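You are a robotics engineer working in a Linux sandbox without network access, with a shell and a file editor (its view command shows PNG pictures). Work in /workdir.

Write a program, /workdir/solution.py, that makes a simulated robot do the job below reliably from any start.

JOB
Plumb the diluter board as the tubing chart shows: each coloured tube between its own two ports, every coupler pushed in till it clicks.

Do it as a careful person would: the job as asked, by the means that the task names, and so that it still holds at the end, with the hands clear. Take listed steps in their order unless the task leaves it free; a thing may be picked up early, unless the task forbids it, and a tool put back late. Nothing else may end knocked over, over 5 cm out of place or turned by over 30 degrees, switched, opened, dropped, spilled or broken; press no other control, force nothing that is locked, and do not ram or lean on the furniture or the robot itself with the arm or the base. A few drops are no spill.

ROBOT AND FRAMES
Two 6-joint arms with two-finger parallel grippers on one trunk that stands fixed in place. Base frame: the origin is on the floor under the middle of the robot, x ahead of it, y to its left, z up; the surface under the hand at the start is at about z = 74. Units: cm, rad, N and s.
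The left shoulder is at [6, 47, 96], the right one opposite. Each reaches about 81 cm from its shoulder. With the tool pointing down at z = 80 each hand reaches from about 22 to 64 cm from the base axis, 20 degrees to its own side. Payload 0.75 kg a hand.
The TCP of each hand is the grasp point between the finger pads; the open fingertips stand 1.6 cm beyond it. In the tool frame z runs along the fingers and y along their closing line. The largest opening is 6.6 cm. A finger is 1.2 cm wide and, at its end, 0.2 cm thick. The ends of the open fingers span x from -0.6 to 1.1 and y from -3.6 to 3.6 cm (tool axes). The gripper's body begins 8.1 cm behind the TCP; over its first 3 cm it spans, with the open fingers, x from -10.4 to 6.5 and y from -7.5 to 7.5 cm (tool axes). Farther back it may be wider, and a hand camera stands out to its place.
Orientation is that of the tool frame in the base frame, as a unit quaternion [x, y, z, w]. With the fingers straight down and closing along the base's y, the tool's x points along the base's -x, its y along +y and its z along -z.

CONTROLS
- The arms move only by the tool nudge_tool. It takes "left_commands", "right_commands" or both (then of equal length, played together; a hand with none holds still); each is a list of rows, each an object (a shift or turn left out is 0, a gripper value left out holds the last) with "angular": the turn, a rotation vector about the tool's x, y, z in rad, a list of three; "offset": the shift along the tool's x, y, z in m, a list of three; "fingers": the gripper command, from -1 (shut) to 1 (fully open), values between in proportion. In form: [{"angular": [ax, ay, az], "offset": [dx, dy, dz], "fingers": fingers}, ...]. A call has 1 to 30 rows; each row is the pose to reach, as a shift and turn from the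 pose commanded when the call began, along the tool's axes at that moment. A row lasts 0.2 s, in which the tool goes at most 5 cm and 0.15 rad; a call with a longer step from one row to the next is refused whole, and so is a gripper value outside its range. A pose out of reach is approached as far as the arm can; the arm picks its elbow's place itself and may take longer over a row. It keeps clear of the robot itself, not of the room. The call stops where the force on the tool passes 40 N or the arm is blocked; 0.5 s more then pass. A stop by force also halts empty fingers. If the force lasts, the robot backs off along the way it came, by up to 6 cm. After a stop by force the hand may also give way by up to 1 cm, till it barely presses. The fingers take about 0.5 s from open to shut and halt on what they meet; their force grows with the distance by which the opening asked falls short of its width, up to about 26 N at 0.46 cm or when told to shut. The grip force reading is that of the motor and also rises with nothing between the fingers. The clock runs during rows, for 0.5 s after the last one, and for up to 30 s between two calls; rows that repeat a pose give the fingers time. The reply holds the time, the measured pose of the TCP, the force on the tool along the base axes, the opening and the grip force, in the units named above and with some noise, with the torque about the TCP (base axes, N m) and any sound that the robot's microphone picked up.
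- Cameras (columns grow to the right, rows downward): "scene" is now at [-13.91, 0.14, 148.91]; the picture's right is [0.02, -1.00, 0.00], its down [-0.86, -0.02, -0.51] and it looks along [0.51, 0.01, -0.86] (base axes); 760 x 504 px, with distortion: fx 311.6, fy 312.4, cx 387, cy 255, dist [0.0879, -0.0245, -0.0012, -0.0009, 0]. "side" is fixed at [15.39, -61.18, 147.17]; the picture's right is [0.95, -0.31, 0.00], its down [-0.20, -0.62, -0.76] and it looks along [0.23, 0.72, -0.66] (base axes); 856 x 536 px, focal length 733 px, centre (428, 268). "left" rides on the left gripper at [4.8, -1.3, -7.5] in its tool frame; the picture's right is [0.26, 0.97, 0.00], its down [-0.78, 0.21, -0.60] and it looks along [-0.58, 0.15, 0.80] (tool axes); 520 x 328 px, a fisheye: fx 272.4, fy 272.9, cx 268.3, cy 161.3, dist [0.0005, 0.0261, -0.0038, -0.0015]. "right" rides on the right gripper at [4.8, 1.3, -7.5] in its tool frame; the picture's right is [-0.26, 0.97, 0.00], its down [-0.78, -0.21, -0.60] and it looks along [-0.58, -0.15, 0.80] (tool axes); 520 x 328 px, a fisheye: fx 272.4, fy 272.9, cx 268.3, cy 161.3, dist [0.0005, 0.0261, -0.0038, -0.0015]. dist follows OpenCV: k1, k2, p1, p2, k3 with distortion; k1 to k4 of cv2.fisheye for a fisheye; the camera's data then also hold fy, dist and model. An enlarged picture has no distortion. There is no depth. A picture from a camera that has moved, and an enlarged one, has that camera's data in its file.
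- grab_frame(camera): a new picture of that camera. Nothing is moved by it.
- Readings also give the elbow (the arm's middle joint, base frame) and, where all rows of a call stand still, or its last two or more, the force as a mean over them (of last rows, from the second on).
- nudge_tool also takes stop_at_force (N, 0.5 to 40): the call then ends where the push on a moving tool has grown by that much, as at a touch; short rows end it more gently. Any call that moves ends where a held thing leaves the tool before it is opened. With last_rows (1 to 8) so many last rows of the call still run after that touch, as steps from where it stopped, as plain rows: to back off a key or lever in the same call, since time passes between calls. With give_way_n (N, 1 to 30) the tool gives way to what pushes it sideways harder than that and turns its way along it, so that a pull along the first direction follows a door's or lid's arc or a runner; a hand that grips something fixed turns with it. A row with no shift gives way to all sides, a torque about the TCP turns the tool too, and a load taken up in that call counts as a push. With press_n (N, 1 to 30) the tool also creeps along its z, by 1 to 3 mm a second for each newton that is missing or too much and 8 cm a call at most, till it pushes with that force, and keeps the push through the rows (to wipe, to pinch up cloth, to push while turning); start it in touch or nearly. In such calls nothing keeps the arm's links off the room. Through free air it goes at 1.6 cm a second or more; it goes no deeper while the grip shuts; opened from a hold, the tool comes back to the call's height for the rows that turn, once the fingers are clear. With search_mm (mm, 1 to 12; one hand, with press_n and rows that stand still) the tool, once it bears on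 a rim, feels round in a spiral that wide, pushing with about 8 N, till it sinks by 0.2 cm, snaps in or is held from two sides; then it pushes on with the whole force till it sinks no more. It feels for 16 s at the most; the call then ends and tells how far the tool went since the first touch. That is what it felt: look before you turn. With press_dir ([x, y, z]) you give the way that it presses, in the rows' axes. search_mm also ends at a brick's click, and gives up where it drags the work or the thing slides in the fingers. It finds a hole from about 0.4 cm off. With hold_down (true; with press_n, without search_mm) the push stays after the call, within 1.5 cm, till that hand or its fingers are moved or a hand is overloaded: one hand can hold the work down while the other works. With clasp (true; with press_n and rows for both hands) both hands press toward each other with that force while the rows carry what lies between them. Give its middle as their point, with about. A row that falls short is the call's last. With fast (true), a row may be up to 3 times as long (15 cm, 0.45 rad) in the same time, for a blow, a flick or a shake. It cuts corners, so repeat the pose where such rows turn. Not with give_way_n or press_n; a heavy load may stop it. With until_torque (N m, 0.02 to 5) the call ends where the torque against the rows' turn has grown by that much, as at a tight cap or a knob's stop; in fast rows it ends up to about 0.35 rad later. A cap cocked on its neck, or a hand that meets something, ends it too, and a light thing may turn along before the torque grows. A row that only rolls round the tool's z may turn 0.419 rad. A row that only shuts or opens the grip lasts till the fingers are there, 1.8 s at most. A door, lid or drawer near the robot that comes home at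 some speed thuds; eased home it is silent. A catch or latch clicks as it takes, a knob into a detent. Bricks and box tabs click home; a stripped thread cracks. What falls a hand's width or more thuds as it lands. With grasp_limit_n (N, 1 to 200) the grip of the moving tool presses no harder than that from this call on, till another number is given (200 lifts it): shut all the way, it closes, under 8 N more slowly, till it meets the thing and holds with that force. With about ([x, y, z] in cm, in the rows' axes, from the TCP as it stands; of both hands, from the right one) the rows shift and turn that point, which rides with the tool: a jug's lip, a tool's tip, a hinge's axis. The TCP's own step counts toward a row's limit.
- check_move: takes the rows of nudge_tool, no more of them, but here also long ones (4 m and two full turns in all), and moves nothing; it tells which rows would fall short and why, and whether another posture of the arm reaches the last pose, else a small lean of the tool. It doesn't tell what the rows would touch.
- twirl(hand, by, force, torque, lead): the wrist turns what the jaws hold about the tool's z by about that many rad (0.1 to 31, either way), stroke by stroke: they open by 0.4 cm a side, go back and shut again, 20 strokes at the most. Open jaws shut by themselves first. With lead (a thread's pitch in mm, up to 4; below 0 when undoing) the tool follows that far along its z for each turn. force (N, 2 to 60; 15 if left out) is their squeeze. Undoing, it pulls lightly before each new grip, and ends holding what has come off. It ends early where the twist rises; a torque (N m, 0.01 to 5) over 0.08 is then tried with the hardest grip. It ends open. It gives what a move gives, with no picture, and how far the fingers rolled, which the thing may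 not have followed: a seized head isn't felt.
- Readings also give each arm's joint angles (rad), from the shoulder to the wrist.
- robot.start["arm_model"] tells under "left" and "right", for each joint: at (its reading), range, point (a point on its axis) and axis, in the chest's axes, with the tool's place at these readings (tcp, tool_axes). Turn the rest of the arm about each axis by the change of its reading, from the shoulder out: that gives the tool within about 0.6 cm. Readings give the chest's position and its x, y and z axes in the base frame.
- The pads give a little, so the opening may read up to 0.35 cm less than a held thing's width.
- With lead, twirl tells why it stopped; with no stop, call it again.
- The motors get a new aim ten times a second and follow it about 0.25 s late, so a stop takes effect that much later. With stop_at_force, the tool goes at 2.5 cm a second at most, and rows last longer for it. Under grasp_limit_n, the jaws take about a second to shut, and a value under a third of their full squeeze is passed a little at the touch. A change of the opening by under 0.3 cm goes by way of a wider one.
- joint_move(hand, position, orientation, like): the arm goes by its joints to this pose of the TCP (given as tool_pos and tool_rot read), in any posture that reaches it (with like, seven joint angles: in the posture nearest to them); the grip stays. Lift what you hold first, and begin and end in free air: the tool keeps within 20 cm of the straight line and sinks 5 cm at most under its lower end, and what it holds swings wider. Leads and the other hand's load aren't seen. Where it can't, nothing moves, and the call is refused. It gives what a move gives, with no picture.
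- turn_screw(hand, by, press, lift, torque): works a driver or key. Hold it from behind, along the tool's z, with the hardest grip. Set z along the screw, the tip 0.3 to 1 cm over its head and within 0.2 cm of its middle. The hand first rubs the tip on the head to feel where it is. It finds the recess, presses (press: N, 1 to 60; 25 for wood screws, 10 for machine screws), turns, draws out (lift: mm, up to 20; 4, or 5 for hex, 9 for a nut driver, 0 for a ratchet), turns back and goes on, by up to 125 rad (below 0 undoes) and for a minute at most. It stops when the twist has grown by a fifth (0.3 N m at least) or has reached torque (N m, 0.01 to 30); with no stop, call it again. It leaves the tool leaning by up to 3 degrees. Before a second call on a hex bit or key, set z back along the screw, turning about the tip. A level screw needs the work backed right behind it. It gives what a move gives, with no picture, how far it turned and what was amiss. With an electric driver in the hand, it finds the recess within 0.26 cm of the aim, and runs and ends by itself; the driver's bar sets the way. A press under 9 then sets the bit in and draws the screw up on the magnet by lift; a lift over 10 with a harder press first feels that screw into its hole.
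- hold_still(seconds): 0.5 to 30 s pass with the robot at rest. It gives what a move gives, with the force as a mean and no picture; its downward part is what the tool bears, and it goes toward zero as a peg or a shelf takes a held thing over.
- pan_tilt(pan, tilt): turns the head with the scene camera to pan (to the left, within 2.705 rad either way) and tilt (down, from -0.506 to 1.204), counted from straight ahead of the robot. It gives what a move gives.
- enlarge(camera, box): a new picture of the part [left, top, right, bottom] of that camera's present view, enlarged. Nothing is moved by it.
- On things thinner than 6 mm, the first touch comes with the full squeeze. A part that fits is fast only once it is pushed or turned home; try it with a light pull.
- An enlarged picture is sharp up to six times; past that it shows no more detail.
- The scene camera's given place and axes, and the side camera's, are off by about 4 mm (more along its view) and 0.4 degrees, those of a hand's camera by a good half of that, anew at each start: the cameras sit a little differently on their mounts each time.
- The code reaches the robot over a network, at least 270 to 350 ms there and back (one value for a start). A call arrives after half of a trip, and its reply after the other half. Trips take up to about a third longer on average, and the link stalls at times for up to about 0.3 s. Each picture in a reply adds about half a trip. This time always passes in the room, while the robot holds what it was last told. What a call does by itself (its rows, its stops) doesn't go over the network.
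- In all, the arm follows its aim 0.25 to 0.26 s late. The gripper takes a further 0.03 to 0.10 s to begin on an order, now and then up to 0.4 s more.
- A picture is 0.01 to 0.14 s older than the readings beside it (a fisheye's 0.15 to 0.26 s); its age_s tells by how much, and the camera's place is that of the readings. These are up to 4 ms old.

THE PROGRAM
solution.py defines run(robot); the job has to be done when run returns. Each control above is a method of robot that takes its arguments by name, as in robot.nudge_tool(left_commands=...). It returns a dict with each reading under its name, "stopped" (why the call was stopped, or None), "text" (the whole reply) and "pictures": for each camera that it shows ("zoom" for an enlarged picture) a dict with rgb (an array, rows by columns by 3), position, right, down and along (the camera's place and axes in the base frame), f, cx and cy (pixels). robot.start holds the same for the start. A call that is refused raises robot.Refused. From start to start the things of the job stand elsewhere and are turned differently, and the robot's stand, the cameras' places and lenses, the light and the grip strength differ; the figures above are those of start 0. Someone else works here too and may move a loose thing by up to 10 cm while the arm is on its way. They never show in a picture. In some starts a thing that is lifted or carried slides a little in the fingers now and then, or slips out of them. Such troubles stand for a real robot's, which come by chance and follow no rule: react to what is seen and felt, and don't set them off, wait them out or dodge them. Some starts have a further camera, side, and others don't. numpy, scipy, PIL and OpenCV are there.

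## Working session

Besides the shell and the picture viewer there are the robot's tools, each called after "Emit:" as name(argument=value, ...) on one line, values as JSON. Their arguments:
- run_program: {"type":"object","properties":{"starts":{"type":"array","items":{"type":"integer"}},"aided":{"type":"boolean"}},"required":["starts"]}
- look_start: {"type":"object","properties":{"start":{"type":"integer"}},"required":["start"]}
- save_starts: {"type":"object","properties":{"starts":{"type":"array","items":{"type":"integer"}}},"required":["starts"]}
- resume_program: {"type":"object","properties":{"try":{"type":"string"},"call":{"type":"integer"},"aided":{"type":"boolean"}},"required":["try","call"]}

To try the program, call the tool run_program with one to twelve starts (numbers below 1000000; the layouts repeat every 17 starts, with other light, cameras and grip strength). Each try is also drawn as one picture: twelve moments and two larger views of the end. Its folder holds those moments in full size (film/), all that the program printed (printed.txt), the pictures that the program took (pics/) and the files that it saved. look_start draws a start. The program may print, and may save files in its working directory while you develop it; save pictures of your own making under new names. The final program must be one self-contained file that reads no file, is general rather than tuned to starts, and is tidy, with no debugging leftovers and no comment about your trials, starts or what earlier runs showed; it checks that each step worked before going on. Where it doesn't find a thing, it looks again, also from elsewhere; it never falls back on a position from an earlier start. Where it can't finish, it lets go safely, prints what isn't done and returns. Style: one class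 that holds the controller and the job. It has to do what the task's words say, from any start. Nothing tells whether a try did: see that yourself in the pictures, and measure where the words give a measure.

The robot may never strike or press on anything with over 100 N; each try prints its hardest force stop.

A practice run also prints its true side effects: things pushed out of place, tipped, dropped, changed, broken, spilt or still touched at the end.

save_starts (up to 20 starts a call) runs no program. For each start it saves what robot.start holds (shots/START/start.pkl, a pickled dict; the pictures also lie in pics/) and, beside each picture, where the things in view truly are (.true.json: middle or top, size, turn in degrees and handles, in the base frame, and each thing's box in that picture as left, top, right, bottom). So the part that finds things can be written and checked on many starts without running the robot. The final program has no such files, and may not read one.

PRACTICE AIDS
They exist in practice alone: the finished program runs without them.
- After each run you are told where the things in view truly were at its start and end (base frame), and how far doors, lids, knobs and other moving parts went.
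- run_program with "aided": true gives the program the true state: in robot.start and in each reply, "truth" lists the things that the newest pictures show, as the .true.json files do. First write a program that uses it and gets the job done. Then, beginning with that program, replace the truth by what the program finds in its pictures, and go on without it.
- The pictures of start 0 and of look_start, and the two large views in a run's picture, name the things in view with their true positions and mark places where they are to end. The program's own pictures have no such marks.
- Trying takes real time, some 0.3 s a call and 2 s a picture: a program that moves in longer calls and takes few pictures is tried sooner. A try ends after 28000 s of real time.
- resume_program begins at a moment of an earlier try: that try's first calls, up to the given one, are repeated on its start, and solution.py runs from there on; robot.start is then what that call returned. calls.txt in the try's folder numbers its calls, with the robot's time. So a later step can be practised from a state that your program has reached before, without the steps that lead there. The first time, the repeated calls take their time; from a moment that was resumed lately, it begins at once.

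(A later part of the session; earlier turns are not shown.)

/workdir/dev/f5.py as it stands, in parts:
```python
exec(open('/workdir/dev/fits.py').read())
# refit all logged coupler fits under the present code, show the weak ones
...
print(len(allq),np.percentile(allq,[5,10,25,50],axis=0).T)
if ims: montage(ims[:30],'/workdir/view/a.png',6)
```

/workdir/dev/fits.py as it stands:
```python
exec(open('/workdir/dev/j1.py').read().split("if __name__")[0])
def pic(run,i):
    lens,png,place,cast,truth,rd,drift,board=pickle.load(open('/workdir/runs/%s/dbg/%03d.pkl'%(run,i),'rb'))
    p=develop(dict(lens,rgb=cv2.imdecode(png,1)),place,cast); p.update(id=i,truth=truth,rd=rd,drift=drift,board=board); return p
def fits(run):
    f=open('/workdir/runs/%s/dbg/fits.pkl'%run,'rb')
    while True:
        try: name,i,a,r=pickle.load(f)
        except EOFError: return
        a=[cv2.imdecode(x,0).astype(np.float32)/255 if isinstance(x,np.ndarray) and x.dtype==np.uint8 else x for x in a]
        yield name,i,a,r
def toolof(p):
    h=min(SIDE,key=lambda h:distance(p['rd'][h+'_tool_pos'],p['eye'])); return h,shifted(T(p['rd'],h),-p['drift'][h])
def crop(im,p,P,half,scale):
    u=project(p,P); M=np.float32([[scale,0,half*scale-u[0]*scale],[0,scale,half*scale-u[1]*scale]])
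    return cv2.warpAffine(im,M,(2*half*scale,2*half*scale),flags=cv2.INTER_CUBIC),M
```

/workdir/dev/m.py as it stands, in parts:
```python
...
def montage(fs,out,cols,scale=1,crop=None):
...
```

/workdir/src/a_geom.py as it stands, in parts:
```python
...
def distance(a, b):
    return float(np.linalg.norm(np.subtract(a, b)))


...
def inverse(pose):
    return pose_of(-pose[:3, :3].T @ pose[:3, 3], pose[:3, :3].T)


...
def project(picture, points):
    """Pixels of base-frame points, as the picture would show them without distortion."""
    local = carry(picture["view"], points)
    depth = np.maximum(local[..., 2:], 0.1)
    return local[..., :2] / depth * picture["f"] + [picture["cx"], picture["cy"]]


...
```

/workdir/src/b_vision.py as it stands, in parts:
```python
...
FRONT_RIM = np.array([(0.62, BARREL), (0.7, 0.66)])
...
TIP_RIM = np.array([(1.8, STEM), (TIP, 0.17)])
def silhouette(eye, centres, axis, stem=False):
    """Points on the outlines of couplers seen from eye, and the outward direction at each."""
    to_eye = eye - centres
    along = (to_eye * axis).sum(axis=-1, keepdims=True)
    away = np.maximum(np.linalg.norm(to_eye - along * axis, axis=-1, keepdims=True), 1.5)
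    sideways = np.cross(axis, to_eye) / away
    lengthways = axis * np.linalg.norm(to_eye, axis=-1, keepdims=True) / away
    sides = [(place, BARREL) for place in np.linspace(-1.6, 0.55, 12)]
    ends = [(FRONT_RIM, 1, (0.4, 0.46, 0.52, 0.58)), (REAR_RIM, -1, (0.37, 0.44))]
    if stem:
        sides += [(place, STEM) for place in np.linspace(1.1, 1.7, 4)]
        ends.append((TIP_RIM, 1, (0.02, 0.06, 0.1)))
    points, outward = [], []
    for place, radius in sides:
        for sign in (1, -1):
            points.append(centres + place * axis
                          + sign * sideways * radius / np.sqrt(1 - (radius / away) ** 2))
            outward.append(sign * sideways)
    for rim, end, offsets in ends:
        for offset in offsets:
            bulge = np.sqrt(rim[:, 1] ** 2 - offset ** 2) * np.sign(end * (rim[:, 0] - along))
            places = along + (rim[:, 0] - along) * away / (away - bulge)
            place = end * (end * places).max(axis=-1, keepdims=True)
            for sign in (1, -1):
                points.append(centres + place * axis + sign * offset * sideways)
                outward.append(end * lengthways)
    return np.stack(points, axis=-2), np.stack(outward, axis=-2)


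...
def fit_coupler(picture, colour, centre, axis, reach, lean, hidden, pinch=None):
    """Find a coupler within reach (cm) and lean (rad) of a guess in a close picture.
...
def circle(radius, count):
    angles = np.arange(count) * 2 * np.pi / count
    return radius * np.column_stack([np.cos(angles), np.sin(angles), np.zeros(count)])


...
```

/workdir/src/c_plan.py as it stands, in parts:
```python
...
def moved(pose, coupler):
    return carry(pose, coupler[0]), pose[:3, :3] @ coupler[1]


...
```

```bash
cd /workdir; python dev/s.py 015_start1 42 102; python dev/s.py 015_start10 136 430 'SIGHT|push|snap|line_up' | cut -c1-150
```

```text
===== 015_start1
42.0 #14 drive r 29 to [28.00 -45.00 102.00] err [-0.14 -0.29 0.01] dq (-25, -21, 16, 14, -16, -27) w 5.00 F (4, 0, 2) 
42.0 #15 seen blue pic7 [32.26 -16.63 74.74] [0.02 -1.00 -0.00] true-seen [0.34 0.23 -0.04]
42.0 #15 seen blue pic7 [33.19 13.46 74.74] [0.05 1.00 -0.00] true-seen [0.01 0.14 -0.04]
42.0 #15 seen green pic7 [37.56 19.29 74.74] [0.08 1.00 -0.00] true-seen [-0.16 0.11 -0.04]
42.0 #15 seen green pic7 [36.21 -7.83 74.74] [-0.01 -1.00 -0.00] true-seen [0.19 0.23 -0.04]
42.0 #15 seen red pic7 [37.18 -19.11 74.74] [-0.01 -1.00 -0.00] true-seen [0.32 0.41 -0.04]
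42.0 #15 seen red pic7 [39.15 5.86 74.74] [0.15 0.99 -0.00] true-seen [-0.05 0.34 -0.04]
42.0 #15 seen yellow pic7 [42.37 -1.60 74.74] [-0.05 -1.00 -0.00] true-seen [0.13 0.30 -0.04]
42.0 #15 seen yellow pic7 [44.66 23.45 74.74] [0.12 0.99 -0.00] true-seen [-0.16 0.15 -0.04]
42.0 #15 seen black pic7 [29.40 13.29 74.74] [-0.03 1.00 -0.00] true-seen [0.10 0.11 -0.04]
42.0 #15 seen black pic7 [31.50 -24.88 74.74] [0.10 -1.00 -0.00] true-seen [0.40 0.28 -0.04]
42.0 #15 > advance blue PLAN 7.3 l a52 -23,13>splitter A h-70
42.0 #15 > approach blue PLAN 7.3 l a52 -23,13>splitter A h-70
50.7 #16 drive l 27 to [32.97 9.31 81.18] err [-0.18 0.52 -0.50] dq (2, 2, 23, -8, -4, -1) w 5.00 F (-4, 9, 1) 
50.7 #17 fit_coupler pic8 blue at [32.92 12.78 74.25] d [-0.27 -0.68 -0.49] ax [0.06 1.00 0.02] deg 1.24 m 0.89 0.78
50.7 #17 < approach (PLAN 7.3 l a52 -23,13>splitter A h-70, ([32.92 12.78 74.25], [0.06 1.00 0.02])) 
50.7 #17 > pick left blue PLAN 7.3 l a52 -23,13>splitter A h-70 ([32.92 12.78 74.25], [0.06 1.00 0.02])
54.0 #18 drive l 8 to [32.78 10.22 77.22] err [0.15 -0.10 0.05] dq (-2, 6, -15, 0, 8, -5) w 2.71 F (0, 0, 2) 
54.0 #19 fit_coupler pic9 blue at [32.98 12.79 74.26] d [0.06 0.00 0.01] ax [0.06 1.00 0.01] deg 0.63 m 0.88 0.90
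56.9 #20 drive l 7 to [32.89 11.21 75.28] err [-0.14 -0.12 -0.07] dq (3, 1, 0, 2, -2, 1) w 2.71 F (4, -10, 8) 
59.0 #21 drive l 6 to [32.89 11.21 75.28] err [0.07 0.05 -0.09] dq (-2, 2, 0, 0, -2, -1) w 2.69 F (3, -6, 5) 
61.1 #22 drive l 6 to [32.89 11.21 75.28] err [-0.07 -0.02 -0.06] dq (2, 1, 0, 0, 0, 1) w 2.71 F (2, -8, 5) 
61.1 #23 fit_coupler pic10 blue at [32.96 12.87 74.11] d [-0.01 0.08 -0.15] ax [0.06 1.00 0.02] deg 0.83 m 0.84 0.90
63.1 #24 grip l 0 -> 1.26 33.00
63.1 #24 < pick True 
63.1 #24 > deliver left blue [32.26 -16.63 74.74]
74.3 #26 drive l 46 to [58.61 21.69 84.16] err [-0.23 0.25 -0.24] dq (-6, 0, 15, 20, 6, -16) w 1.26 F (-6, 2, 1) 
74.3 #26 > plug left blue splitter A
74.3 #26 > line_up left blue splitter A [59.41 19.51 78.10] 3.00
74.3 #27 fit_coupler pic11 blue at [58.71 21.03 82.34] d [-0.05 0.16 0.07] ax [-0.02 -0.01 -1.00] deg 0.76 m 0.79 0.94
74.3 #27 fit_port pic11 d [-0.29 0.48 -0.07] n [-0.04 -0.03 1.00] m 0.95 1.00
74.3 #27 SIGHT tip-port(fwd,left,up) [-1.15 -0.01 2.18] tilt [1.36 -3.94] held [0.68 0.01 1.72] a53.1 y-0.7
77.3 #28 drive l 7 to [58.58 20.72 82.93] err [0.10 -0.05 0.06] dq (0, 2, -4, 1, 1, 3) w 1.26 F (-6, 2, 3) 
77.3 #29 fit_coupler pic12 blue at [59.09 19.85 81.41] d [-0.01 0.03 0.01] ax [0.04 0.03 -1.00] deg 0.33 m 0.79 0.97
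77.3 #29 fit_port pic12 d [-0.01 -0.02 0.07] n [-0.04 -0.04 1.00] m 0.95 1.00
77.3 #29 SIGHT tip-port(fwd,left,up) [0.06 0.10 1.20] tilt [0.60 -0.11] held [0.69 0.01 1.69] a52.8 y-0.6
80.1 #30 drive l 6 to [58.59 20.68 82.39] err [0.07 0.03 0.11] dq (-1, -1, -2, -1, 1, 4) w 1.26 F (-7, 2, 2) 
82.2 #31 drive l 6 to [58.59 20.68 82.39] err [0.00 -0.01 -0.02] dq (2, -2, 1, -7, -6, 8) w 1.26 F (-3, 2, 2) 
82.2 #32 fit_coupler pic13 blue at [59.01 19.88 80.78] d [0.00 -0.00 -0.00] ax [0.04 0.04 -1.00] deg 0.04 m 0.79 0.97
82.2 #32 fit_port pic13 d [-0.04 -0.04 -0.03] n [-0.04 -0.04 1.00] m 0.95 1.00
82.2 #32 SIGHT tip-port(fwd,left,up) [-0.03 0.06 0.60] tilt [-0.22 0.10] held [0.69 0.01 1.70] a52.7 y-0.6
82.2 #32 < line_up ([59.06 19.94 78.08], [-0.04 -0.04 1.00]) 
85.3 #33 push l 8 to [58.64 20.71 81.28] err [-0.05 -0.11 -0.03] dq (1, 1, 4, 18, 1, -15) w 1.26 F (-4, 1, 5) 
85.3 #34 fit_coupler pic14 blue at [58.97 19.85 79.69] d [-0.03 0.06 0.04] ax [0.15 -0.19 -0.97] deg 14.50 m 0.72 0.91
85.3 #34 fit_port pic14 d [-0.03 -0.01 -0.05] n [-0.04 -0.04 1.00] m 0.91 0.92
85.3 #34 SIGHT tip-port(fwd,left,up) [0.54 0.05 -0.37] tilt [14.50 1.18] held [0.70 0.01 1.62] a38.3 y0.6
85.3 #34 > push_home left [59.03 19.92 78.03] [-0.04 -0.04 1.00]
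88.7 #35 !! None heard: snap
88.7 #35 push l 9 to [58.62 20.63 80.42] err [0.02 -0.06 -0.26] dq (-1, 9, -2, 16, 3, -7) w 1.26 F (-3, -2, 21) 
88.7 #35 < push_home True 
90.0 #36 push l 2 to [58.64 20.57 80.16] err [-0.01 -0.01 0.03] dq (-1, 1, -1, -1, 4, 2) w 1.26 F (-4, 2, 7) 
90.0 #36 < plug True 
90.0 #36 < deliver True 
90.0 #36 > let_go left
91.3 #37 grip l 2.70 -> 2.77 0.00
93.0 #38 drive l 4 to [57.30 23.51 83.37] err [0.04 -0.13 0.05] dq (1, 2, -3, 6, 3, -4) w 2.77 F (7, -1, -4) 
93.0 #38 < let_go None 
101.6 #40 drive l 34 to [28.00 45.00 102.00] err [-0.17 0.14 0.32] dq (-12, -21, 5, 7, -3, -17) w 4.98 F (6, -1, 2) 
101.6 #40 < advance None 
101.6 #41 seen blue pic15 [43.97 7.68 75.73] [-0.51 -0.26 -0.82] true-seen [-0.17 0.32 0.07]
101.6 #41 seen green pic15 [36.22 -7.83 74.74] [-0.00 -1.00 -0.00] true-seen [0.18 0.33 -0.04]
101.6 #41 seen green pic15 [37.53 19.30 74.74] [0.06 1.00 -0.00] true-seen [-0.13 0.10 -0.04]
101.6 #41 seen red pic15 [37.19 -19.11 74.74] [-0.01 -1.00 -0.00] true-seen [0.31 0.41 -0.04]
101.6 #41 seen red pic15 [39.14 5.94 74.74] [0.15 0.99 -0.00] true-seen [-0.04 0.26 -0.04]
101.6 #41 seen yellow pic15 [42.33 -1.61 74.74] [-0.06 -1.00 -0.00] true-seen [0.17 0.31 -0.04]
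101.6 #41 seen yellow pic15 [44.72 23.38 74.74] [0.17 0.99 -0.00] true-seen [-0.22 0.22 -0.04]
101.6 #41 seen black pic15 [29.33 13.95 74.74] [-0.00 1.00 -0.00] true-seen [0.17 -0.55 -0.04]
101.6 #41 seen black pic15 [31.39 -24.80 74.74] [0.06 -1.00 -0.00] true-seen [0.51 0.20 -0.04]
101.6 #41 > advance blue PLAN 3.1 l a52 -12,7>filter in h0
101.6 #41 > approach blue PLAN 3.1 l a52 -12,7>filter in h0
===== 015_start10
160.4 #70 > line_up left blue filter in [60.70 7.25 78.10] 3.00
160.4 #71 SIGHT tip-port(fwd,left,up) [-0.00 1.80 0.85] tilt [-4.21 -1.52] held [0.66 0.04 1.74] a53.0 y0.5
163.6 #73 SIGHT tip-port(fwd,left,up) [-0.02 0.09 1.24] tilt [-0.05 0.41] held [0.66 0.03 1.74] a53.1 y0.7
172.7 #78 SIGHT tip-port(fwd,left,up) [0.05 0.05 0.56] tilt [0.14 -0.20] held [0.66 0.03 1.74] a53.1 y0.5
179.6 #82 SIGHT tip-port(fwd,left,up) [-0.22 -0.04 0.60] tilt [-4.69 -1.01] held [0.70 0.02 1.68] a57.8 y-0.1
186.5 #86 SIGHT tip-port(fwd,left,up) [0.41 0.16 0.60] tilt [4.80 0.50] held [0.66 0.03 1.74] a53.0 y0.5
195.6 #90 < line_up ([59.27 5.18 79.20], [-0.04 -0.03 1.00]) 
198.3 #91 push l 9 to [58.18 5.04 82.32] err [0.13 -0.08 0.30] dq (0, -1, -4, -5, -1, 0) w 1.33 F (-5, 4, 7) 
198.3 #92 SIGHT tip-port(fwd,left,up) [0.45 -0.21 -0.03] tilt [14.12 1.09] held [0.70 0.02 1.57] a39.2 y1.5
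200.7 #93 push l 4 to [58.29 4.95 82.92] err [0.20 -0.05 0.92] dq (-2, -12, -6, 7, 4, -5) w 1.33 F (1, -1, -4) 
202.0 #94 > line_up left blue filter in [59.38 5.31 79.17] 0.80
202.0 #95 SIGHT tip-port(fwd,left,up) [0.35 -0.40 1.07] tilt [1.17 -1.02] held [0.66 0.03 1.75] a52.8 y0.4
204.7 #97 SIGHT tip-port(fwd,left,up) [-0.17 -0.00 1.18] tilt [-3.29 -0.37] held [0.68 0.02 1.69] a55.7 y-0.0
213.7 #102 SIGHT tip-port(fwd,left,up) [0.26 0.15 0.53] tilt [2.02 0.92] held [0.66 0.02 1.73] a53.8 y0.2
222.7 #107 SIGHT tip-port(fwd,left,up) [-0.34 -0.04 0.46] tilt [-6.34 -0.55] held [0.71 0.02 1.68] a60.0 y-0.4
231.8 #112 SIGHT tip-port(fwd,left,up) [0.51 0.19 0.89] tilt [7.35 0.62] held [0.66 0.02 1.72] a52.9 y0.3
241.2 #116 < line_up ([59.21 5.13 79.18], [-0.04 -0.03 1.00]) 
243.6 #117 push l 8 to [58.11 5.05 82.31] err [0.14 -0.05 0.36] dq (-1, -4, -1, -6, -2, 2) w 1.33 F (-2, 1, 5) 
243.6 #118 SIGHT tip-port(fwd,left,up) [-0.45 -0.26 -0.14] tilt [-8.27 -1.23] held [0.72 0.02 1.66] a60.9 y-0.8
246.1 #119 push l 4 to [58.23 4.99 82.97] err [0.13 -0.07 1.02] dq (0, -13, -5, 4, 9, 0) w 1.33 F (2, -1, -4) 
247.2 #120 > line_up left blue filter in [59.44 5.32 79.21] 0.80
247.2 #121 SIGHT tip-port(fwd,left,up) [0.09 -0.40 1.25] tilt [-0.37 -1.04] held [0.67 0.02 1.73] a53.3 y0.3
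249.9 #123 SIGHT tip-port(fwd,left,up) [-0.20 0.12 1.04] tilt [-3.04 -0.10] held [0.69 0.02 1.68] a56.4 y-0.2
258.9 #128 SIGHT tip-port(fwd,left,up) [0.08 0.23 0.59] tilt [-2.32 0.32] held [0.70 0.02 1.68] a58.8 y-0.3
263.8 #131 SIGHT tip-port(fwd,left,up) [0.38 0.15 0.59] tilt [6.69 0.61] held [0.67 0.02 1.72] a52.4 y0.4
268.9 #134 SIGHT tip-port(fwd,left,up) [-0.25 -0.27 0.60] tilt [-1.04 -0.54] held [0.66 0.03 1.73] a52.9 y-0.0
278.2 #138 < line_up ([59.52 5.41 79.26], [-0.05 -0.03 1.00]) 
280.7 #139 push l 8 to [58.44 5.29 82.38] err [0.02 -0.04 0.04] dq (1, 0, 0, -5, -1, 2) w 1.33 F (-3, 5, 4) 
280.7 #140 SIGHT tip-port(fwd,left,up) [0.05 0.02 -0.41] tilt [-2.06 0.06] held [0.68 0.02 1.70] a55.1 y-0.1
280.7 #140 > push_home left [59.43 5.37 79.21] [-0.05 -0.03 1.00]
283.8 #141 !! None heard: snap
283.8 #141 push l 8 to [58.49 5.27 81.63] err [-0.03 -0.08 -0.41] dq (2, 9, -1, -14, -4, 3) w 1.30 F (1, -4, 20) 
283.8 #141 < push_home True 
285.1 #142 push l 2 to [58.46 5.19 81.22] err [-0.01 -0.01 0.04] dq (0, -1, 2, 0, -1, -2) w 1.30 F (-1, 1, 6) 
341.7 #163 > line_up left green valve in [51.50 -2.75 78.10] 3.00
341.7 #164 SIGHT tip-port(fwd,left,up) [-2.30 1.75 0.88] tilt [3.43 -4.24] held [0.65 0.05 1.86] a51.3 y1.1
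344.9 #166 SIGHT tip-port(fwd,left,up) [-0.27 -0.21 0.95] tilt [-1.75 -0.95] held [0.73 0.02 1.61] a52.7 y0.9
354.1 #171 SIGHT tip-port(fwd,left,up) [-0.27 0.15 0.62] tilt [-8.20 -0.93] held [0.73 0.03 1.75] a60.8 y-0.4
361.1 #175 SIGHT tip-port(fwd,left,up) [0.59 0.46 0.90] tilt [10.04 1.11] held [0.65 0.05 1.85] a51.2 y0.4
364.0 #177 SIGHT tip-port(fwd,left,up) [-0.17 -0.45 0.31] tilt [-0.96 -0.83] held [0.65 0.05 1.86] a51.4 y0.4
373.1 #181 < line_up ([49.89 -3.14 77.69], [-0.06 -0.06 1.00]) 
375.4 #182 push l 7 to [49.37 -2.28 80.99] err [0.07 -0.07 0.22] dq (-2, -1, -3, 10, 4, -7) w 1.27 F (-4, 5, 6) 
375.4 #183 SIGHT tip-port(fwd,left,up) [-0.47 -0.01 -0.17] tilt [-8.96 -0.94] held [0.73 0.02 1.74] a60.9 y-0.6
377.8 #184 push l 4 to [49.42 -2.37 81.51] err [0.27 -0.19 1.08] dq (-1, -12, -10, -12, 5, 13) w 1.27 F (3, -3, -5) 
378.8 #185 > line_up left green valve in [49.81 -3.17 77.62] 0.80
378.8 #186 SIGHT tip-port(fwd,left,up) [0.30 0.19 1.22] tilt [1.32 0.07] held [0.66 0.05 1.85] a51.3 y0.2
381.5 #188 SIGHT tip-port(fwd,left,up) [-0.24 0.01 1.24] tilt [0.70 0.17] held [0.71 0.02 1.64] a50.2 y0.5
390.3 #193 SIGHT tip-port(fwd,left,up) [-0.22 -0.03 0.46] tilt [-7.89 -0.93] held [0.71 0.02 1.76] a58.0 y-0.2
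399.5 #198 SIGHT tip-port(fwd,left,up) [0.43 0.24 0.83] tilt [7.29 0.78] held [0.66 0.04 1.85] a51.4 y0.2
402.4 #200 SIGHT tip-port(fwd,left,up) [-0.09 -0.30 0.35] tilt [-0.19 -0.42] held [0.66 0.04 1.85] a51.1 y0.2
411.5 #204 < line_up ([49.88 -3.15 77.68], [-0.06 -0.06 1.00]) 
414.0 #205 push l 8 to [49.50 -2.36 80.98] err [-0.05 -0.11 0.15] dq (2, -3, 5, 15, -6, -12) w 1.27 F (-3, 2, 3) 
414.0 #206 SIGHT tip-port(fwd,left,up) [-0.24 -0.02 -0.29] tilt [-6.58 -0.81] held [0.72 0.02 1.75] a58.3 y-0.6
414.0 #206 > push_home left [49.83 -3.16 77.66] [-0.06 -0.06 1.00]
417.4 #207 !! None heard: snap
417.4 #207 push l 9 to [49.50 -2.42 80.23] err [-0.04 -0.14 -0.41] dq (3, 9, 0, 20, -10, -8) w 1.27 F (7, -8, 17) 
417.4 #207 < push_home True 
418.7 #208 push l 2 to [49.45 -2.55 79.82] err [-0.01 -0.01 0.02] dq (1, -2, 3, 0, -4, 1) w 1.27 F (4, -5, 2) 
```

```bash
cd /workdir; python dev/s.py 015_start10 160 200 'fit_coup|drive' | cut -c1-170;  python dev/s.py 015_start10 341 376 'fit_coup' | cut -c1-170; cat > dev/v2.py <<'E'
exec(open('/workdir/dev/fits.py').read())
# v2.py run ids : crops round the fitted coupler
run=sys.argv[1]; ids=[]
for p in sys.argv[2].split(','):
    a,*b=p.split('-'); ids+=range(int(a),int((b or [a])[0])+1)
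F={}
for name,i,a,r in fits(run):
    if name=='coupler' and i in ids: F[i]=r
ims=[]
for i in ids:
    if i not in F: continue
    p=pic(run,i); r=F[i]; s=380/(5.6*p['f']/distance(r[0],p['eye'])); u=project(p,r[0])
    M=np.float32([[s,0,130-u[0]*s],[0,s,200-u[1]*s]]); im=cv2.warpAffine(bgr(p),M,(260,400),flags=cv2.INTER_CUBIC)
    for q in project(p,silhouette(p['eye'],r[0],r[1],True)[0]): cv2.circle(im,tuple(np.round((M@[*q,1])*16).astype(int)),16,(255,0,255),-1,cv2.LINE_AA,4)
    cv2.putText(im,'%d %.2f'%(i,r[3]),(3,20),0,0.7,(0,255,255),2); ims.append(im)
montage(ims,'/workdir/view/a.png',6)
E
```

```text
===== 015_start10
160.4 #70 drive l 24 to [58.74 7.25 84.08] err [-0.23 0.02 -0.37] dq (1, 2, 2, 13, 2, -1) w 1.33 F (-6, 6, 3) 
160.4 #71 fit_coupler pic23 blue at [59.46 7.31 82.11] d [0.21 0.04 -0.01] ax [-0.03 0.01 -1.00] deg 1.06 m 0.81 0.83
163.6 #72 drive l 7 to [58.19 5.37 83.92] err [0.03 -0.09 0.18] dq (1, -1, -4, 2, 1, -8) w 1.33 F (-6, 5, 1) 
163.6 #73 fit_coupler pic24 blue at [59.28 5.35 82.58] d [-0.00 -0.01 -0.00] ax [0.05 0.04 -1.00] deg 0.19 m 0.79 0.86
166.5 #74 drive l 6 to [58.26 5.23 83.46] err [0.00 0.08 -0.11] dq (-1, -1, 7, -8, -4, 6) w 1.33 F (-6, 7, 3) 
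168.6 #75 drive l 6 to [58.26 5.23 83.46] err [0.05 -0.05 0.07] dq (0, 1, -6, 5, 1, -5) w 1.33 F (-5, 5, 3) 
170.6 #76 drive l 6 to [58.26 5.23 83.46] err [-0.01 -0.06 -0.02] dq (1, 1, 0, -3, -1, 3) w 1.33 F (-7, 8, 2) 
172.7 #77 drive l 6 to [58.26 5.23 83.46] err [0.00 0.03 -0.06] dq (0, 0, 1, 0, -1, 4) w 1.33 F (-1, 1, 2) 
172.7 #78 fit_coupler pic25 blue at [59.33 5.32 81.88] d [0.00 0.00 -0.00] ax [0.05 0.02 -1.00] deg 0.18 m 0.79 0.86
175.5 #79 drive l 6 to [58.22 5.19 83.44] err [0.00 0.04 0.06] dq (0, -1, -2, 5, 3, -12) w 1.33 F (-4, 5, 3) 
177.5 #80 drive l 6 to [58.22 5.19 83.44] err [-0.07 -0.03 -0.02] dq (2, 0, 1, -2, 1, 7) w 1.33 F (-5, 6, 2) 
179.6 #81 drive l 6 to [58.22 5.19 83.44] err [0.05 0.03 0.01] dq (-1, 0, 1, -1, -2, 5) w 1.33 F (-3, 3, 2) 
179.6 #82 fit_coupler pic26 blue at [59.27 5.27 81.93] d [-0.07 -0.01 -0.00] ax [-0.04 0.01 -1.00] deg 4.76 m 0.80 0.89
182.5 #83 drive l 6 to [58.20 5.20 83.37] err [0.07 -0.06 0.23] dq (0, -1, -4, 1, 1, -5) w 1.33 F (-3, 2, 2) 
184.5 #84 drive l 6 to [58.20 5.20 83.37] err [-0.07 0.07 -0.25] dq (1, 2, 5, -7, 0, 5) w 1.33 F (-6, 5, 2) 
186.5 #85 drive l 6 to [58.20 5.20 83.37] err [0.00 -0.02 -0.03] dq (-1, 0, -2, 7, -3, -4) w 1.33 F (-6, 7, 3) 
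186.5 #86 fit_coupler pic27 blue at [59.39 5.25 81.90] d [0.07 0.00 0.00] ax [0.12 0.04 -0.99] deg 4.84 m 0.78 0.89
189.3 #87 drive l 6 to [58.09 5.05 83.42] err [-0.07 0.08 -0.09] dq (0, -2, 6, -2, 0, 0) w 1.33 F (-4, 6, 1) 
191.5 #88 drive l 6 to [58.09 5.05 83.42] err [0.13 -0.21 0.24] dq (0, 4, -14, 5, 1, -7) w 1.33 F (-8, 8, 2) 
193.6 #89 drive l 6 to [58.09 5.05 83.42] err [-0.17 0.15 -0.26] dq (1, 0, 7, 2, 4, 3) w 1.33 F (-5, 6, 2) 
195.6 #90 drive l 6 to [58.09 5.05 83.42] err [0.03 -0.04 0.15] dq (1, -1, 0, -7, 1, 6) w 1.33 F (-5, 6, 3) 
198.3 #92 fit_coupler pic28 blue at [59.22 5.01 81.16] d [-0.16 -0.01 0.06] ax [0.29 0.04 -0.96] deg 13.81 m 0.75 0.76
===== 015_start10
341.7 #164 fit_coupler pic46 green at [51.24 -0.54 80.39] d [0.03 0.12 -0.09] ax [-0.02 0.00 -1.00] deg 1.29 m 0.73 0.91
344.9 #166 fit_coupler pic47 green at [49.61 -3.15 80.63] d [-0.06 0.19 0.02] ax [-0.03 0.30 -0.95] deg 14.08 m 0.76 0.66
344.9 #166 fit_coupler pic47 green at [49.60 -3.12 80.71] d [-0.08 0.22 0.11] ax [0.04 0.09 -1.00] deg 1.39 m 0.73 0.94
354.1 #171 fit_coupler pic48 green at [49.89 -3.27 80.32] d [0.03 -0.10 -0.09] ax [0.01 0.20 -0.98] deg 8.27 m 0.73 0.80
361.1 #175 fit_coupler pic49 green at [49.77 -3.42 80.32] d [0.04 -0.13 0.01] ax [0.10 -0.10 -0.99] deg 9.68 m 0.76 0.88
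364.0 #177 fit_coupler pic50 green at [49.32 -3.23 80.07] d [0.00 -0.00 -0.00] ax [0.04 0.08 -1.00] deg 0.18 m 0.72 0.79
375.4 #183 fit_coupler pic51 green at [49.71 -3.14 79.52] d [-0.06 0.14 0.02] ax [0.01 0.21 -0.98] deg 9.62 m 0.74 0.78
```

```bash
cd /workdir; python dev/v2.py 015_start10 23-28,46-51
```

```text
(no output)
```

View /workdir/view/a.png

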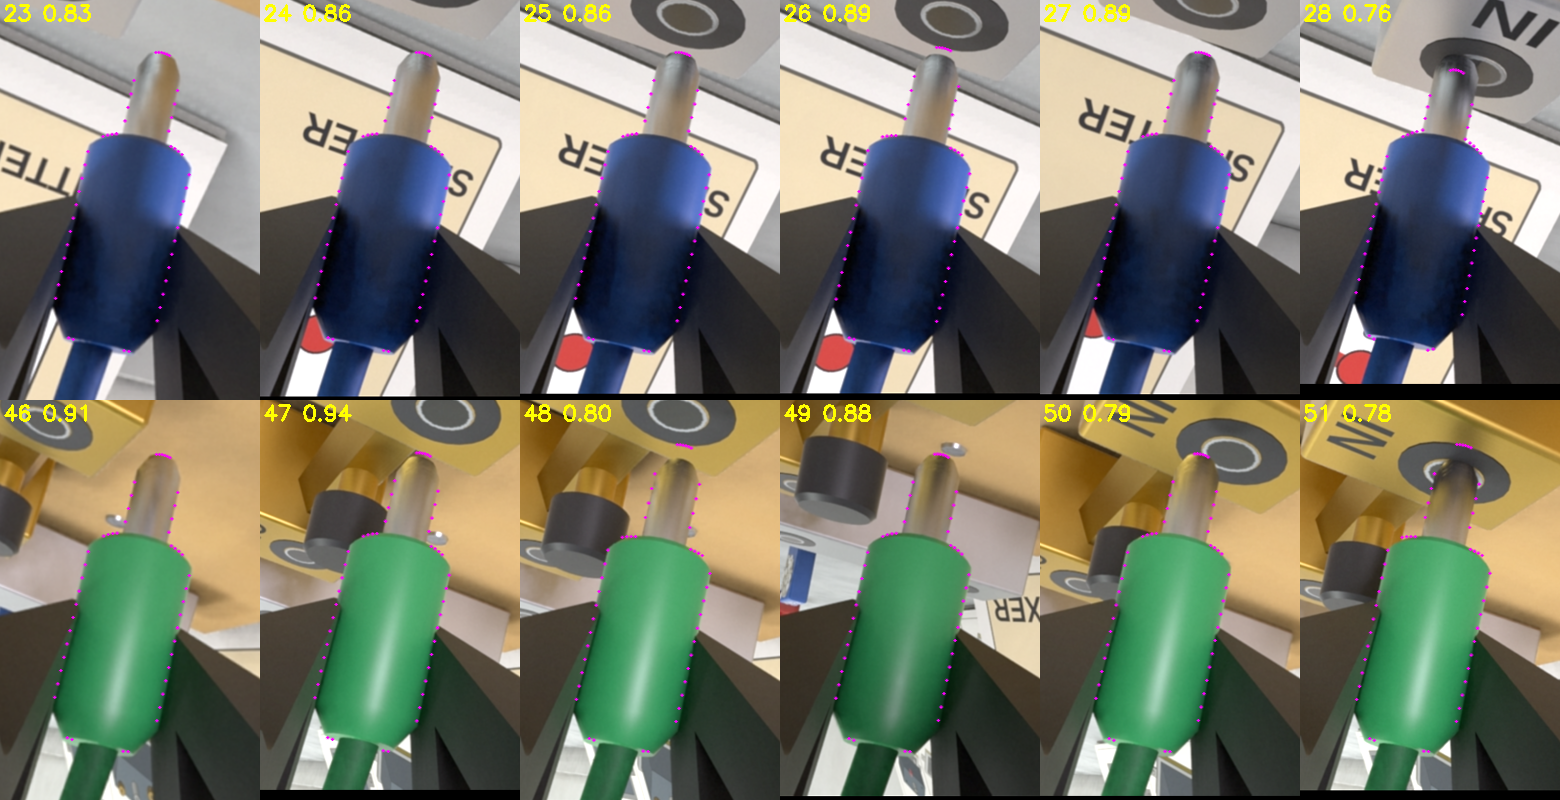

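```bash
cd /workdir; cat > dev/f6.py <<'E'
exec(open('/workdir/dev/fits.py').read())
# in-hand series: refit every in-hand picture from the series' first guess, report angles
import pickle
for a in sys.argv[2:]: exec(a)
tot=[]
for run in sys.argv[1].split(','):
    done=set(); series=[]; last=None
    for name,i,a,r in fits(run):
        if name!='coupler' or i in done: continue
        done.add(i)
        if len(a)<7: last=None; continue
        p=pic(run,i); h,t=toolof(p)
        if last is None: series.append((a[0],i,[])); last=moved(inverse(t),a[1:3])
        n=fit_coupler(p,a[0],*moved(t,last),0.6,0.25,a[5],t[:3,1]); c,x=moved(inverse(t),n[:2])
        series[-1][2].append((np.degrees(np.arctan2(x[0],x[2])),n[3]))
    for col,i,s in series:
        print(run[4:],col,i,' '.join('%.1f(%d)'%(a,q*100) for a,q in s)); A=np.array(s)[:,0]; tot+=list(np.abs(A-np.median(A)))
print('dev',np.percentile(tot,[50,75,90,95]),'>2.5:',np.mean(np.array(tot)>2.5))
E
python dev/f6.py 015_start10 > /tmp/a.txt & python dev/f6.py 015_start6,015_start1 > /tmp/b.txt; wait; cat /tmp/a.txt; tail -1 /tmp/b.txt
python - <<'E'
s=open('/workdir/src/b_vision.py').read()
s=s.replace('''        ends.append((TIP_RIM, 1, (0.02, 0.06, 0.1)))
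''','''        ends += [(FRONT_RIM, 1, (0.05, 0.15, 0.25, 0.63)), (TIP_RIM, 1, (0.03, 0.09))]
''')
open('/workdir/src/b_vision.py','w').write(s)
E
python dev/f6.py 015_start10 > /tmp/a.txt & python dev/f6.py 015_start6,015_start1 > /tmp/b.txt; wait; cat /tmp/a.txt /tmp/b.txt
```

```text
start10 blue 12 50.5(100) 50.5(100) 60.7(80) 50.4(100) 50.5(91) 52.3(82)
start10 blue 23 53.0(82) 58.6(86) 57.4(88) 57.8(88) 53.0(88) 46.3(80) 52.8(80) 55.7(88) 53.8(83) 60.0(80) 52.8(91) 60.9(83) 53.3(86) 56.4(94) 58.8(88) 52.3(91) 52.9(86) 55.1(88)
start10 green 46 51.3(91) 52.7(94) 60.9(80) 50.1(100) 49.9(91) 60.9(74) 51.3(94) 50.2(94) 58.1(85) 51.4(94) 51.1(73) 58.3(80)
start10 green 64 52.2(86) 51.2(83) 45.9(85) 51.1(94) 46.4(75) 49.9(81) 50.1(65) 44.7(79) 59.8(60) 44.9(81) 47.9(80) 58.4(55) 49.7(65) 49.7(80) 49.8(75) 48.9(72) 43.7(83) 42.7(86)
start10 black 87 52.5(90) 52.3(100) 52.3(97) 53.4(88) 52.3(94) 52.3(97) 52.3(97) 52.3(94) 52.3(91) 46.2(93)
start10 black 120 36.8(85) 53.5(73) 54.8(58) 40.8(94) 41.8(94) 51.8(73) 40.8(85) 49.8(57) 45.3(87) 41.0(96) 49.8(90) 42.7(94) 46.0(96) 50.6(97) 41.9(93) 42.1(90) 42.0(100) 44.7(90)
start10 yellow 146 53.4(93) 54.2(84) 53.0(90) 65.2(50) 52.6(96) 64.0(61) 53.5(84) 48.0(93) 53.5(84) 51.3(87)
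start10 yellow 161 53.8(82) 54.1(91) 53.8(97) 53.9(100) 51.0(97)
start10 red 177 50.7(100) 53.6(82) 51.4(94) 61.5(88) 50.2(94) 58.3(75) 54.8(77) 51.8(85) 54.7(88) 51.6(85) 47.0(100)
start10 red 192 54.4(76) 54.0(91) 61.4(84) 54.0(94) 53.9(76) 41.8(86)
dev [1.58 4.82 8.14 9.93] >2.5: 0.37719298245614036
dev [0.69 2.83 7.6  9.35] >2.5: 0.32142857142857145
start10 blue 12 50.5(100) 50.5(100) 50.5(100) 50.4(100) 50.5(95) 51.3(95)
start10 blue 23 53.0(87) 53.0(90) 53.0(88) 52.1(95) 52.9(85) 52.0(83) 54.5(85) 53.4(88) 53.5(85) 52.2(80) 52.7(90) 52.1(85) 53.3(85) 55.4(85) 54.3(88) 52.9(80) 53.0(85) 54.7(90)
start10 green 46 51.3(92) 52.2(97) 59.3(73) 50.1(97) 50.1(95) 51.4(70) 51.3(95) 50.3(95) 50.2(90) 51.3(95) 50.2(95) 50.7(82)
start10 green 64 52.1(88) 52.2(72) 51.2(85) 51.0(95) 51.6(72) 50.3(86) 49.0(86) 49.3(78) 49.3(78) 48.8(75) 48.9(75) 51.1(63) 48.9(85) 49.7(81) 49.7(83) 49.0(77) 49.6(72) 47.2(83)
start10 black 87 52.3(95) 52.3(100) 52.3(97) 51.0(90) 52.3(95) 52.3(97) 52.3(97) 52.2(95) 52.2(92) 51.7(87)
start10 black 120 41.5(80) 43.3(90) 43.2(76) 41.6(85) 42.0(95) 41.4(85) 41.3(90) 43.2(82) 46.1(89) 41.4(92) 46.6(84) 42.2(92) 45.8(94) 41.9(84) 41.9(92) 42.0(89) 41.9(97) 44.3(92)
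start10 yellow 146 53.3(89) 54.0(84) 53.1(89) 53.2(89) 53.3(94) 53.3(92) 53.4(87) 52.3(87) 53.5(87) 51.7(89)
start10 yellow 161 54.0(88) 54.0(92) 53.8(97) 53.9(100) 52.0(87)
start10 red 177 50.5(100) 53.3(88) 51.4(92) 51.7(82) 50.4(95) 57.2(78) 51.6(83) 51.7(85) 51.6(90) 51.7(90) 48.5(83)
start10 red 192 54.1(79) 54.0(86) 54.0(84) 54.0(93) 53.9(83) 54.0(81)
dev [0.35 1.01 1.97 2.79] >2.5: 0.06140350877192982
start6 blue 11 50.7(97) 50.8(77) 50.6(85) 50.7(80) 50.7(80) 49.4(94)
start6 blue 22 54.3(90) 54.3(90) 54.3(90) 52.1(92) 55.3(92) 55.6(85) 55.2(90) 63.4(60) 55.1(92) 55.7(83)
start6 green 36 51.3(95) 51.2(92) 52.8(85) 53.2(87) 51.1(95) 45.4(72)
start6 green 49 53.3(90) 53.2(85) 53.2(92) 53.9(85)
start6 black 61 51.3(92) 51.4(85) 51.2(92) 51.7(85) 42.5(87)
start6 red 81 52.9(90) 52.9(90) 56.8(87) 52.7(82) 52.8(89) 48.1(76)
start6 red 92 54.1(100) 53.8(100) 53.5(97) 51.3(90)
start6 yellow 104 62.6(79) 53.5(100) 53.5(89) 53.6(92) 53.5(100) 58.6(81)
start6 yellow 115 51.3(95) 50.2(92) 54.3(87) 53.9(78) 61.8(71) 49.3(68)
start1 blue 11 52.9(95) 52.7(95) 52.7(97) 50.6(97)
start1 blue 19 50.4(95) 50.4(92) 50.3(85) 51.2(88)
start1 blue 27 57.7(92) 57.7(95) 58.6(92) 57.8(95) 56.9(92) 62.8(80)
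start1 green 37 51.9(92) 51.7(92) 50.3(95) 50.6(90) 48.6(85)
start1 green 46 51.8(88) 51.6(90) 51.5(90) 51.3(86) 51.5(97) 46.7(90)
start1 black 56 51.5(95) 51.4(90) 52.0(85) 51.4(90) 47.0(85) 50.1(92)
start1 black 68 55.5(92) 55.4(97) 55.2(92) 55.2(95) 55.1(92) 59.2(87)
start1 yellow 83 52.9(92) 52.9(92) 53.0(92) 53.2(84)
start1 yellow 91 55.3(90) 55.3(88) 59.6(90) 55.3(95) 55.4(92) 50.7(78)
start1 red 105 51.8(82) 51.7(90) 51.7(87) 55.5(90) 52.2(90) 55.8(82)
start1 red 115 54.6(95) 54.4(95) 54.4(95) 54.3(87) 53.2(87) 54.1(85)
dev [0.18 1.31 4.24 5.09] >2.5: 0.16071428571428573
```

```bash
cd /workdir && wc -l src/*.py && cat src/a_geom.py
```

```text
  180 src/a_geom.py
  392 src/b_vision.py
  146 src/c_plan.py
  711 src/d_job.py
 1429 total
"""Plumb the diluter board as its tubing chart shows.

Lengths are in cm and angles in rad. A pose is a 4 x 4 matrix in the base frame. A coupler is
a pair (centre, axis), its axis pointing from the tube to the steel stem.
"""
import functools
import itertools

import cv2
import numpy as np
from scipy.optimize import linear_sum_assignment
from scipy.spatial import cKDTree
from scipy.spatial.distance import cdist
from scipy.spatial.transform import Rotation

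UP = np.array([0.0, 0.0, 1.0])
SIDE = {"left": 1, "right": -1}
TABLE_Z = 74.0

# The board, in its own frame (x away from the robot, y to the left, z as in the base frame).
PORTS = {
    "splitter A": (3.2, 19.0), "splitter B": (-3.2, 19.0),
    "filter in": (4.8, 6.0), "filter out": (4.8, -6.0),
    "capillary in": (-4.4, 12.0), "capillary out": (-4.4, 2.5),
    "valve in": (-4.4, -4.0), "valve out": (-4.4, -12.0),
    "mixer A": (3.2, -19.0), "mixer B": (-3.2, -19.0),
}
PORT_XY = np.array(list(PORTS.values()))
PLATE_Z, PORT_Z = 75.2, 78.1
RING_RADIUS, RING_HEIGHT = 0.83, 0.04


# ---------------------------------------------------------------- geometry

def unit(vector):
    vector = np.asarray(vector, float)
    return vector / np.linalg.norm(vector, axis=-1, keepdims=True)


def distance(a, b):
    return float(np.linalg.norm(np.subtract(a, b)))


def angle_between(a, b):
    return float(np.arccos(np.clip(unit(a) @ unit(b), -1, 1)))


def level(heading):
    return np.array([np.cos(heading), np.sin(heading), 0.0])


def heading_of(vector):
    return float(np.arctan2(vector[1], vector[0]))


def wrapped(angle):
    return (angle + np.pi) % (2 * np.pi) - np.pi


def turn(rotvec):
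    return cv2.Rodrigues(np.asarray(rotvec, float))[0]


def rotvec_of(pose):
    return Rotation.from_matrix(pose[:3, :3]).as_rotvec()


def axes(z, x):
    """The rotation with this z axis whose x axis is nearest to x."""
    z = unit(z)
    x = unit(x - z * np.dot(x, z))
    return np.column_stack([x, np.cross(z, x), z])


def pose_of(position, rotation):
    pose = np.eye(4)
    pose[:3, :3], pose[:3, 3] = rotation, position
    return pose


def shifted(pose, shift):
    return pose_of(pose[:3, 3] + shift, pose[:3, :3])


def inverse(pose):
    return pose_of(-pose[:3, :3].T @ pose[:3, 3], pose[:3, :3].T)


def carry(pose, points):
    return np.asarray(points, float) @ pose[:3, :3].T + pose[:3, 3]


def straight(start, end, stride=3.0, swing=0.1):
    """Evenly spaced poses from start (left out) to end."""
    shift, spin = end[:3, 3] - start[:3, 3], rotvec_of(inverse(start) @ end)
    count = int(max(np.linalg.norm(shift) / stride, np.linalg.norm(spin) / swing)) + 1
    return [pose_of(start[:3, 3] + shift * part, start[:3, :3] @ turn(spin * part))
            for part in np.arange(1, count + 1) / count]


# ---------------------------------------------------------------- the arms

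UPPER_ARM, FOREARM, HAND = np.hypot(30, 6), 30.0, 20.0
ELBOW_OFFSET = np.arctan2(6, 30)
FLANGE = np.array([[0.0, 0, 1], [0, 1, 0], [-1, 0, 0]])
JOINTS_LOW = np.array([-2.9, -1.7, 0.15, -2.85, 0.25, -2.9])
JOINTS_HIGH = np.array([2.9, 1.17, 2.95, 2.85, 2.1, 2.9])
STIFFNESS = np.array([8e3, 21e3, 16e3, 13e3, 17e3, 2e3])        # N cm per rad
PLAY = np.array([0.002, 0.013, 0.006, 0.006, 0.004, 0.002])     # each joint's lag from friction


def shoulder(hand):
    return np.array([6.0, 47.0 * SIDE[hand], 96.0])


def tool_at(hand, joints):
    """Forward kinematics."""
    sign = -SIDE[hand]
    swivel = turn([0, 0, sign * joints[0]])
    elbow = shoulder(hand) + swivel @ turn([0, joints[1] + ELBOW_OFFSET, 0]) @ UP * UPPER_ARM
    forearm = swivel @ turn([0, joints[1] + joints[2] - np.pi / 2, 0])
    flange = (forearm @ turn([sign * joints[3], 0, 0]) @ turn([0, joints[4], 0])
              @ turn([sign * joints[5], 0, 0]))
    return pose_of(elbow + forearm[:, 0] * FOREARM + flange[:, 0] * HAND, flange @ FLANGE)


def joints_for(hand, pose):
    """Inverse kinematics, elbow up and wrist unflipped; beyond reach the arm is stretched."""
    sign = -SIDE[hand]
    wrist = pose[:3, 3] - pose[:3, 2] * HAND - shoulder(hand)
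    span = np.linalg.norm(wrist)
    swivel, rise = heading_of(wrist), np.arcsin(wrist[2] / span)
    difference = UPPER_ARM ** 2 - FOREARM ** 2
    upper = rise + np.arccos(np.clip((span ** 2 + difference) / (2 * UPPER_ARM * span), -1, 1))
    fore = np.arccos(np.clip((span ** 2 - difference) / (2 * FOREARM * span), -1, 1)) - rise
    lift = np.pi / 2 - upper - ELBOW_OFFSET
    rest = (turn([0, 0, swivel]) @ turn([0, fore, 0])).T @ pose[:3, :3] @ FLANGE.T
    return np.array([sign * swivel, lift, fore + np.pi / 2 - lift,
                     sign * np.arctan2(rest[1, 0], -rest[2, 0]),
                     np.arccos(np.clip(rest[0, 0], -1, 1)),
                     sign * np.arctan2(rest[0, 1], rest[0, 2])])


def yielding(hand, joints, point, forces):
    """How far the soft joints must be led to make a point of the tool bear with these forces."""
    levers = [carry(tool_at(hand, joints + nudge), point) - carry(tool_at(hand, joints), point)
              for nudge in np.eye(6) * 1e-4]
    return np.asarray(forces) @ np.transpose(levers) * 1e4 / STIFFNESS


# ---------------------------------------------------------------- cameras

def camera_pose(picture):
    left, _, right = np.linalg.svd(
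        np.column_stack([picture["right"], picture["down"], picture["along"]]))
    return pose_of(picture["position"], left @ right)


def project(picture, points):
    """Pixels of base-frame points, as the picture would show them without distortion."""
    local = carry(picture["view"], points)
    depth = np.maximum(local[..., 2:], 0.1)
    return local[..., :2] / depth * picture["f"] + [picture["cx"], picture["cy"]]


def sight(picture, pixels):
    """Unit directions, in the base frame, in which the camera sees these pixels."""
    flat = (np.asarray(pixels, float) - [picture["cx"], picture["cy"]]) / picture["f"]
    local = np.concatenate([flat, np.ones_like(flat[..., :1])], axis=-1)
    return unit(local @ picture["view"][:3, :3])


def at_height(picture, pixels, z):
    rays = sight(picture, pixels)
    return picture["eye"] + rays * (z - picture["eye"][2]) / rays[..., 2:]


def sample(image, pixels):
    return cv2.remap(image, pixels.astype(np.float32), None, cv2.INTER_LINEAR,
                     borderMode=cv2.BORDER_REPLICATE)
```

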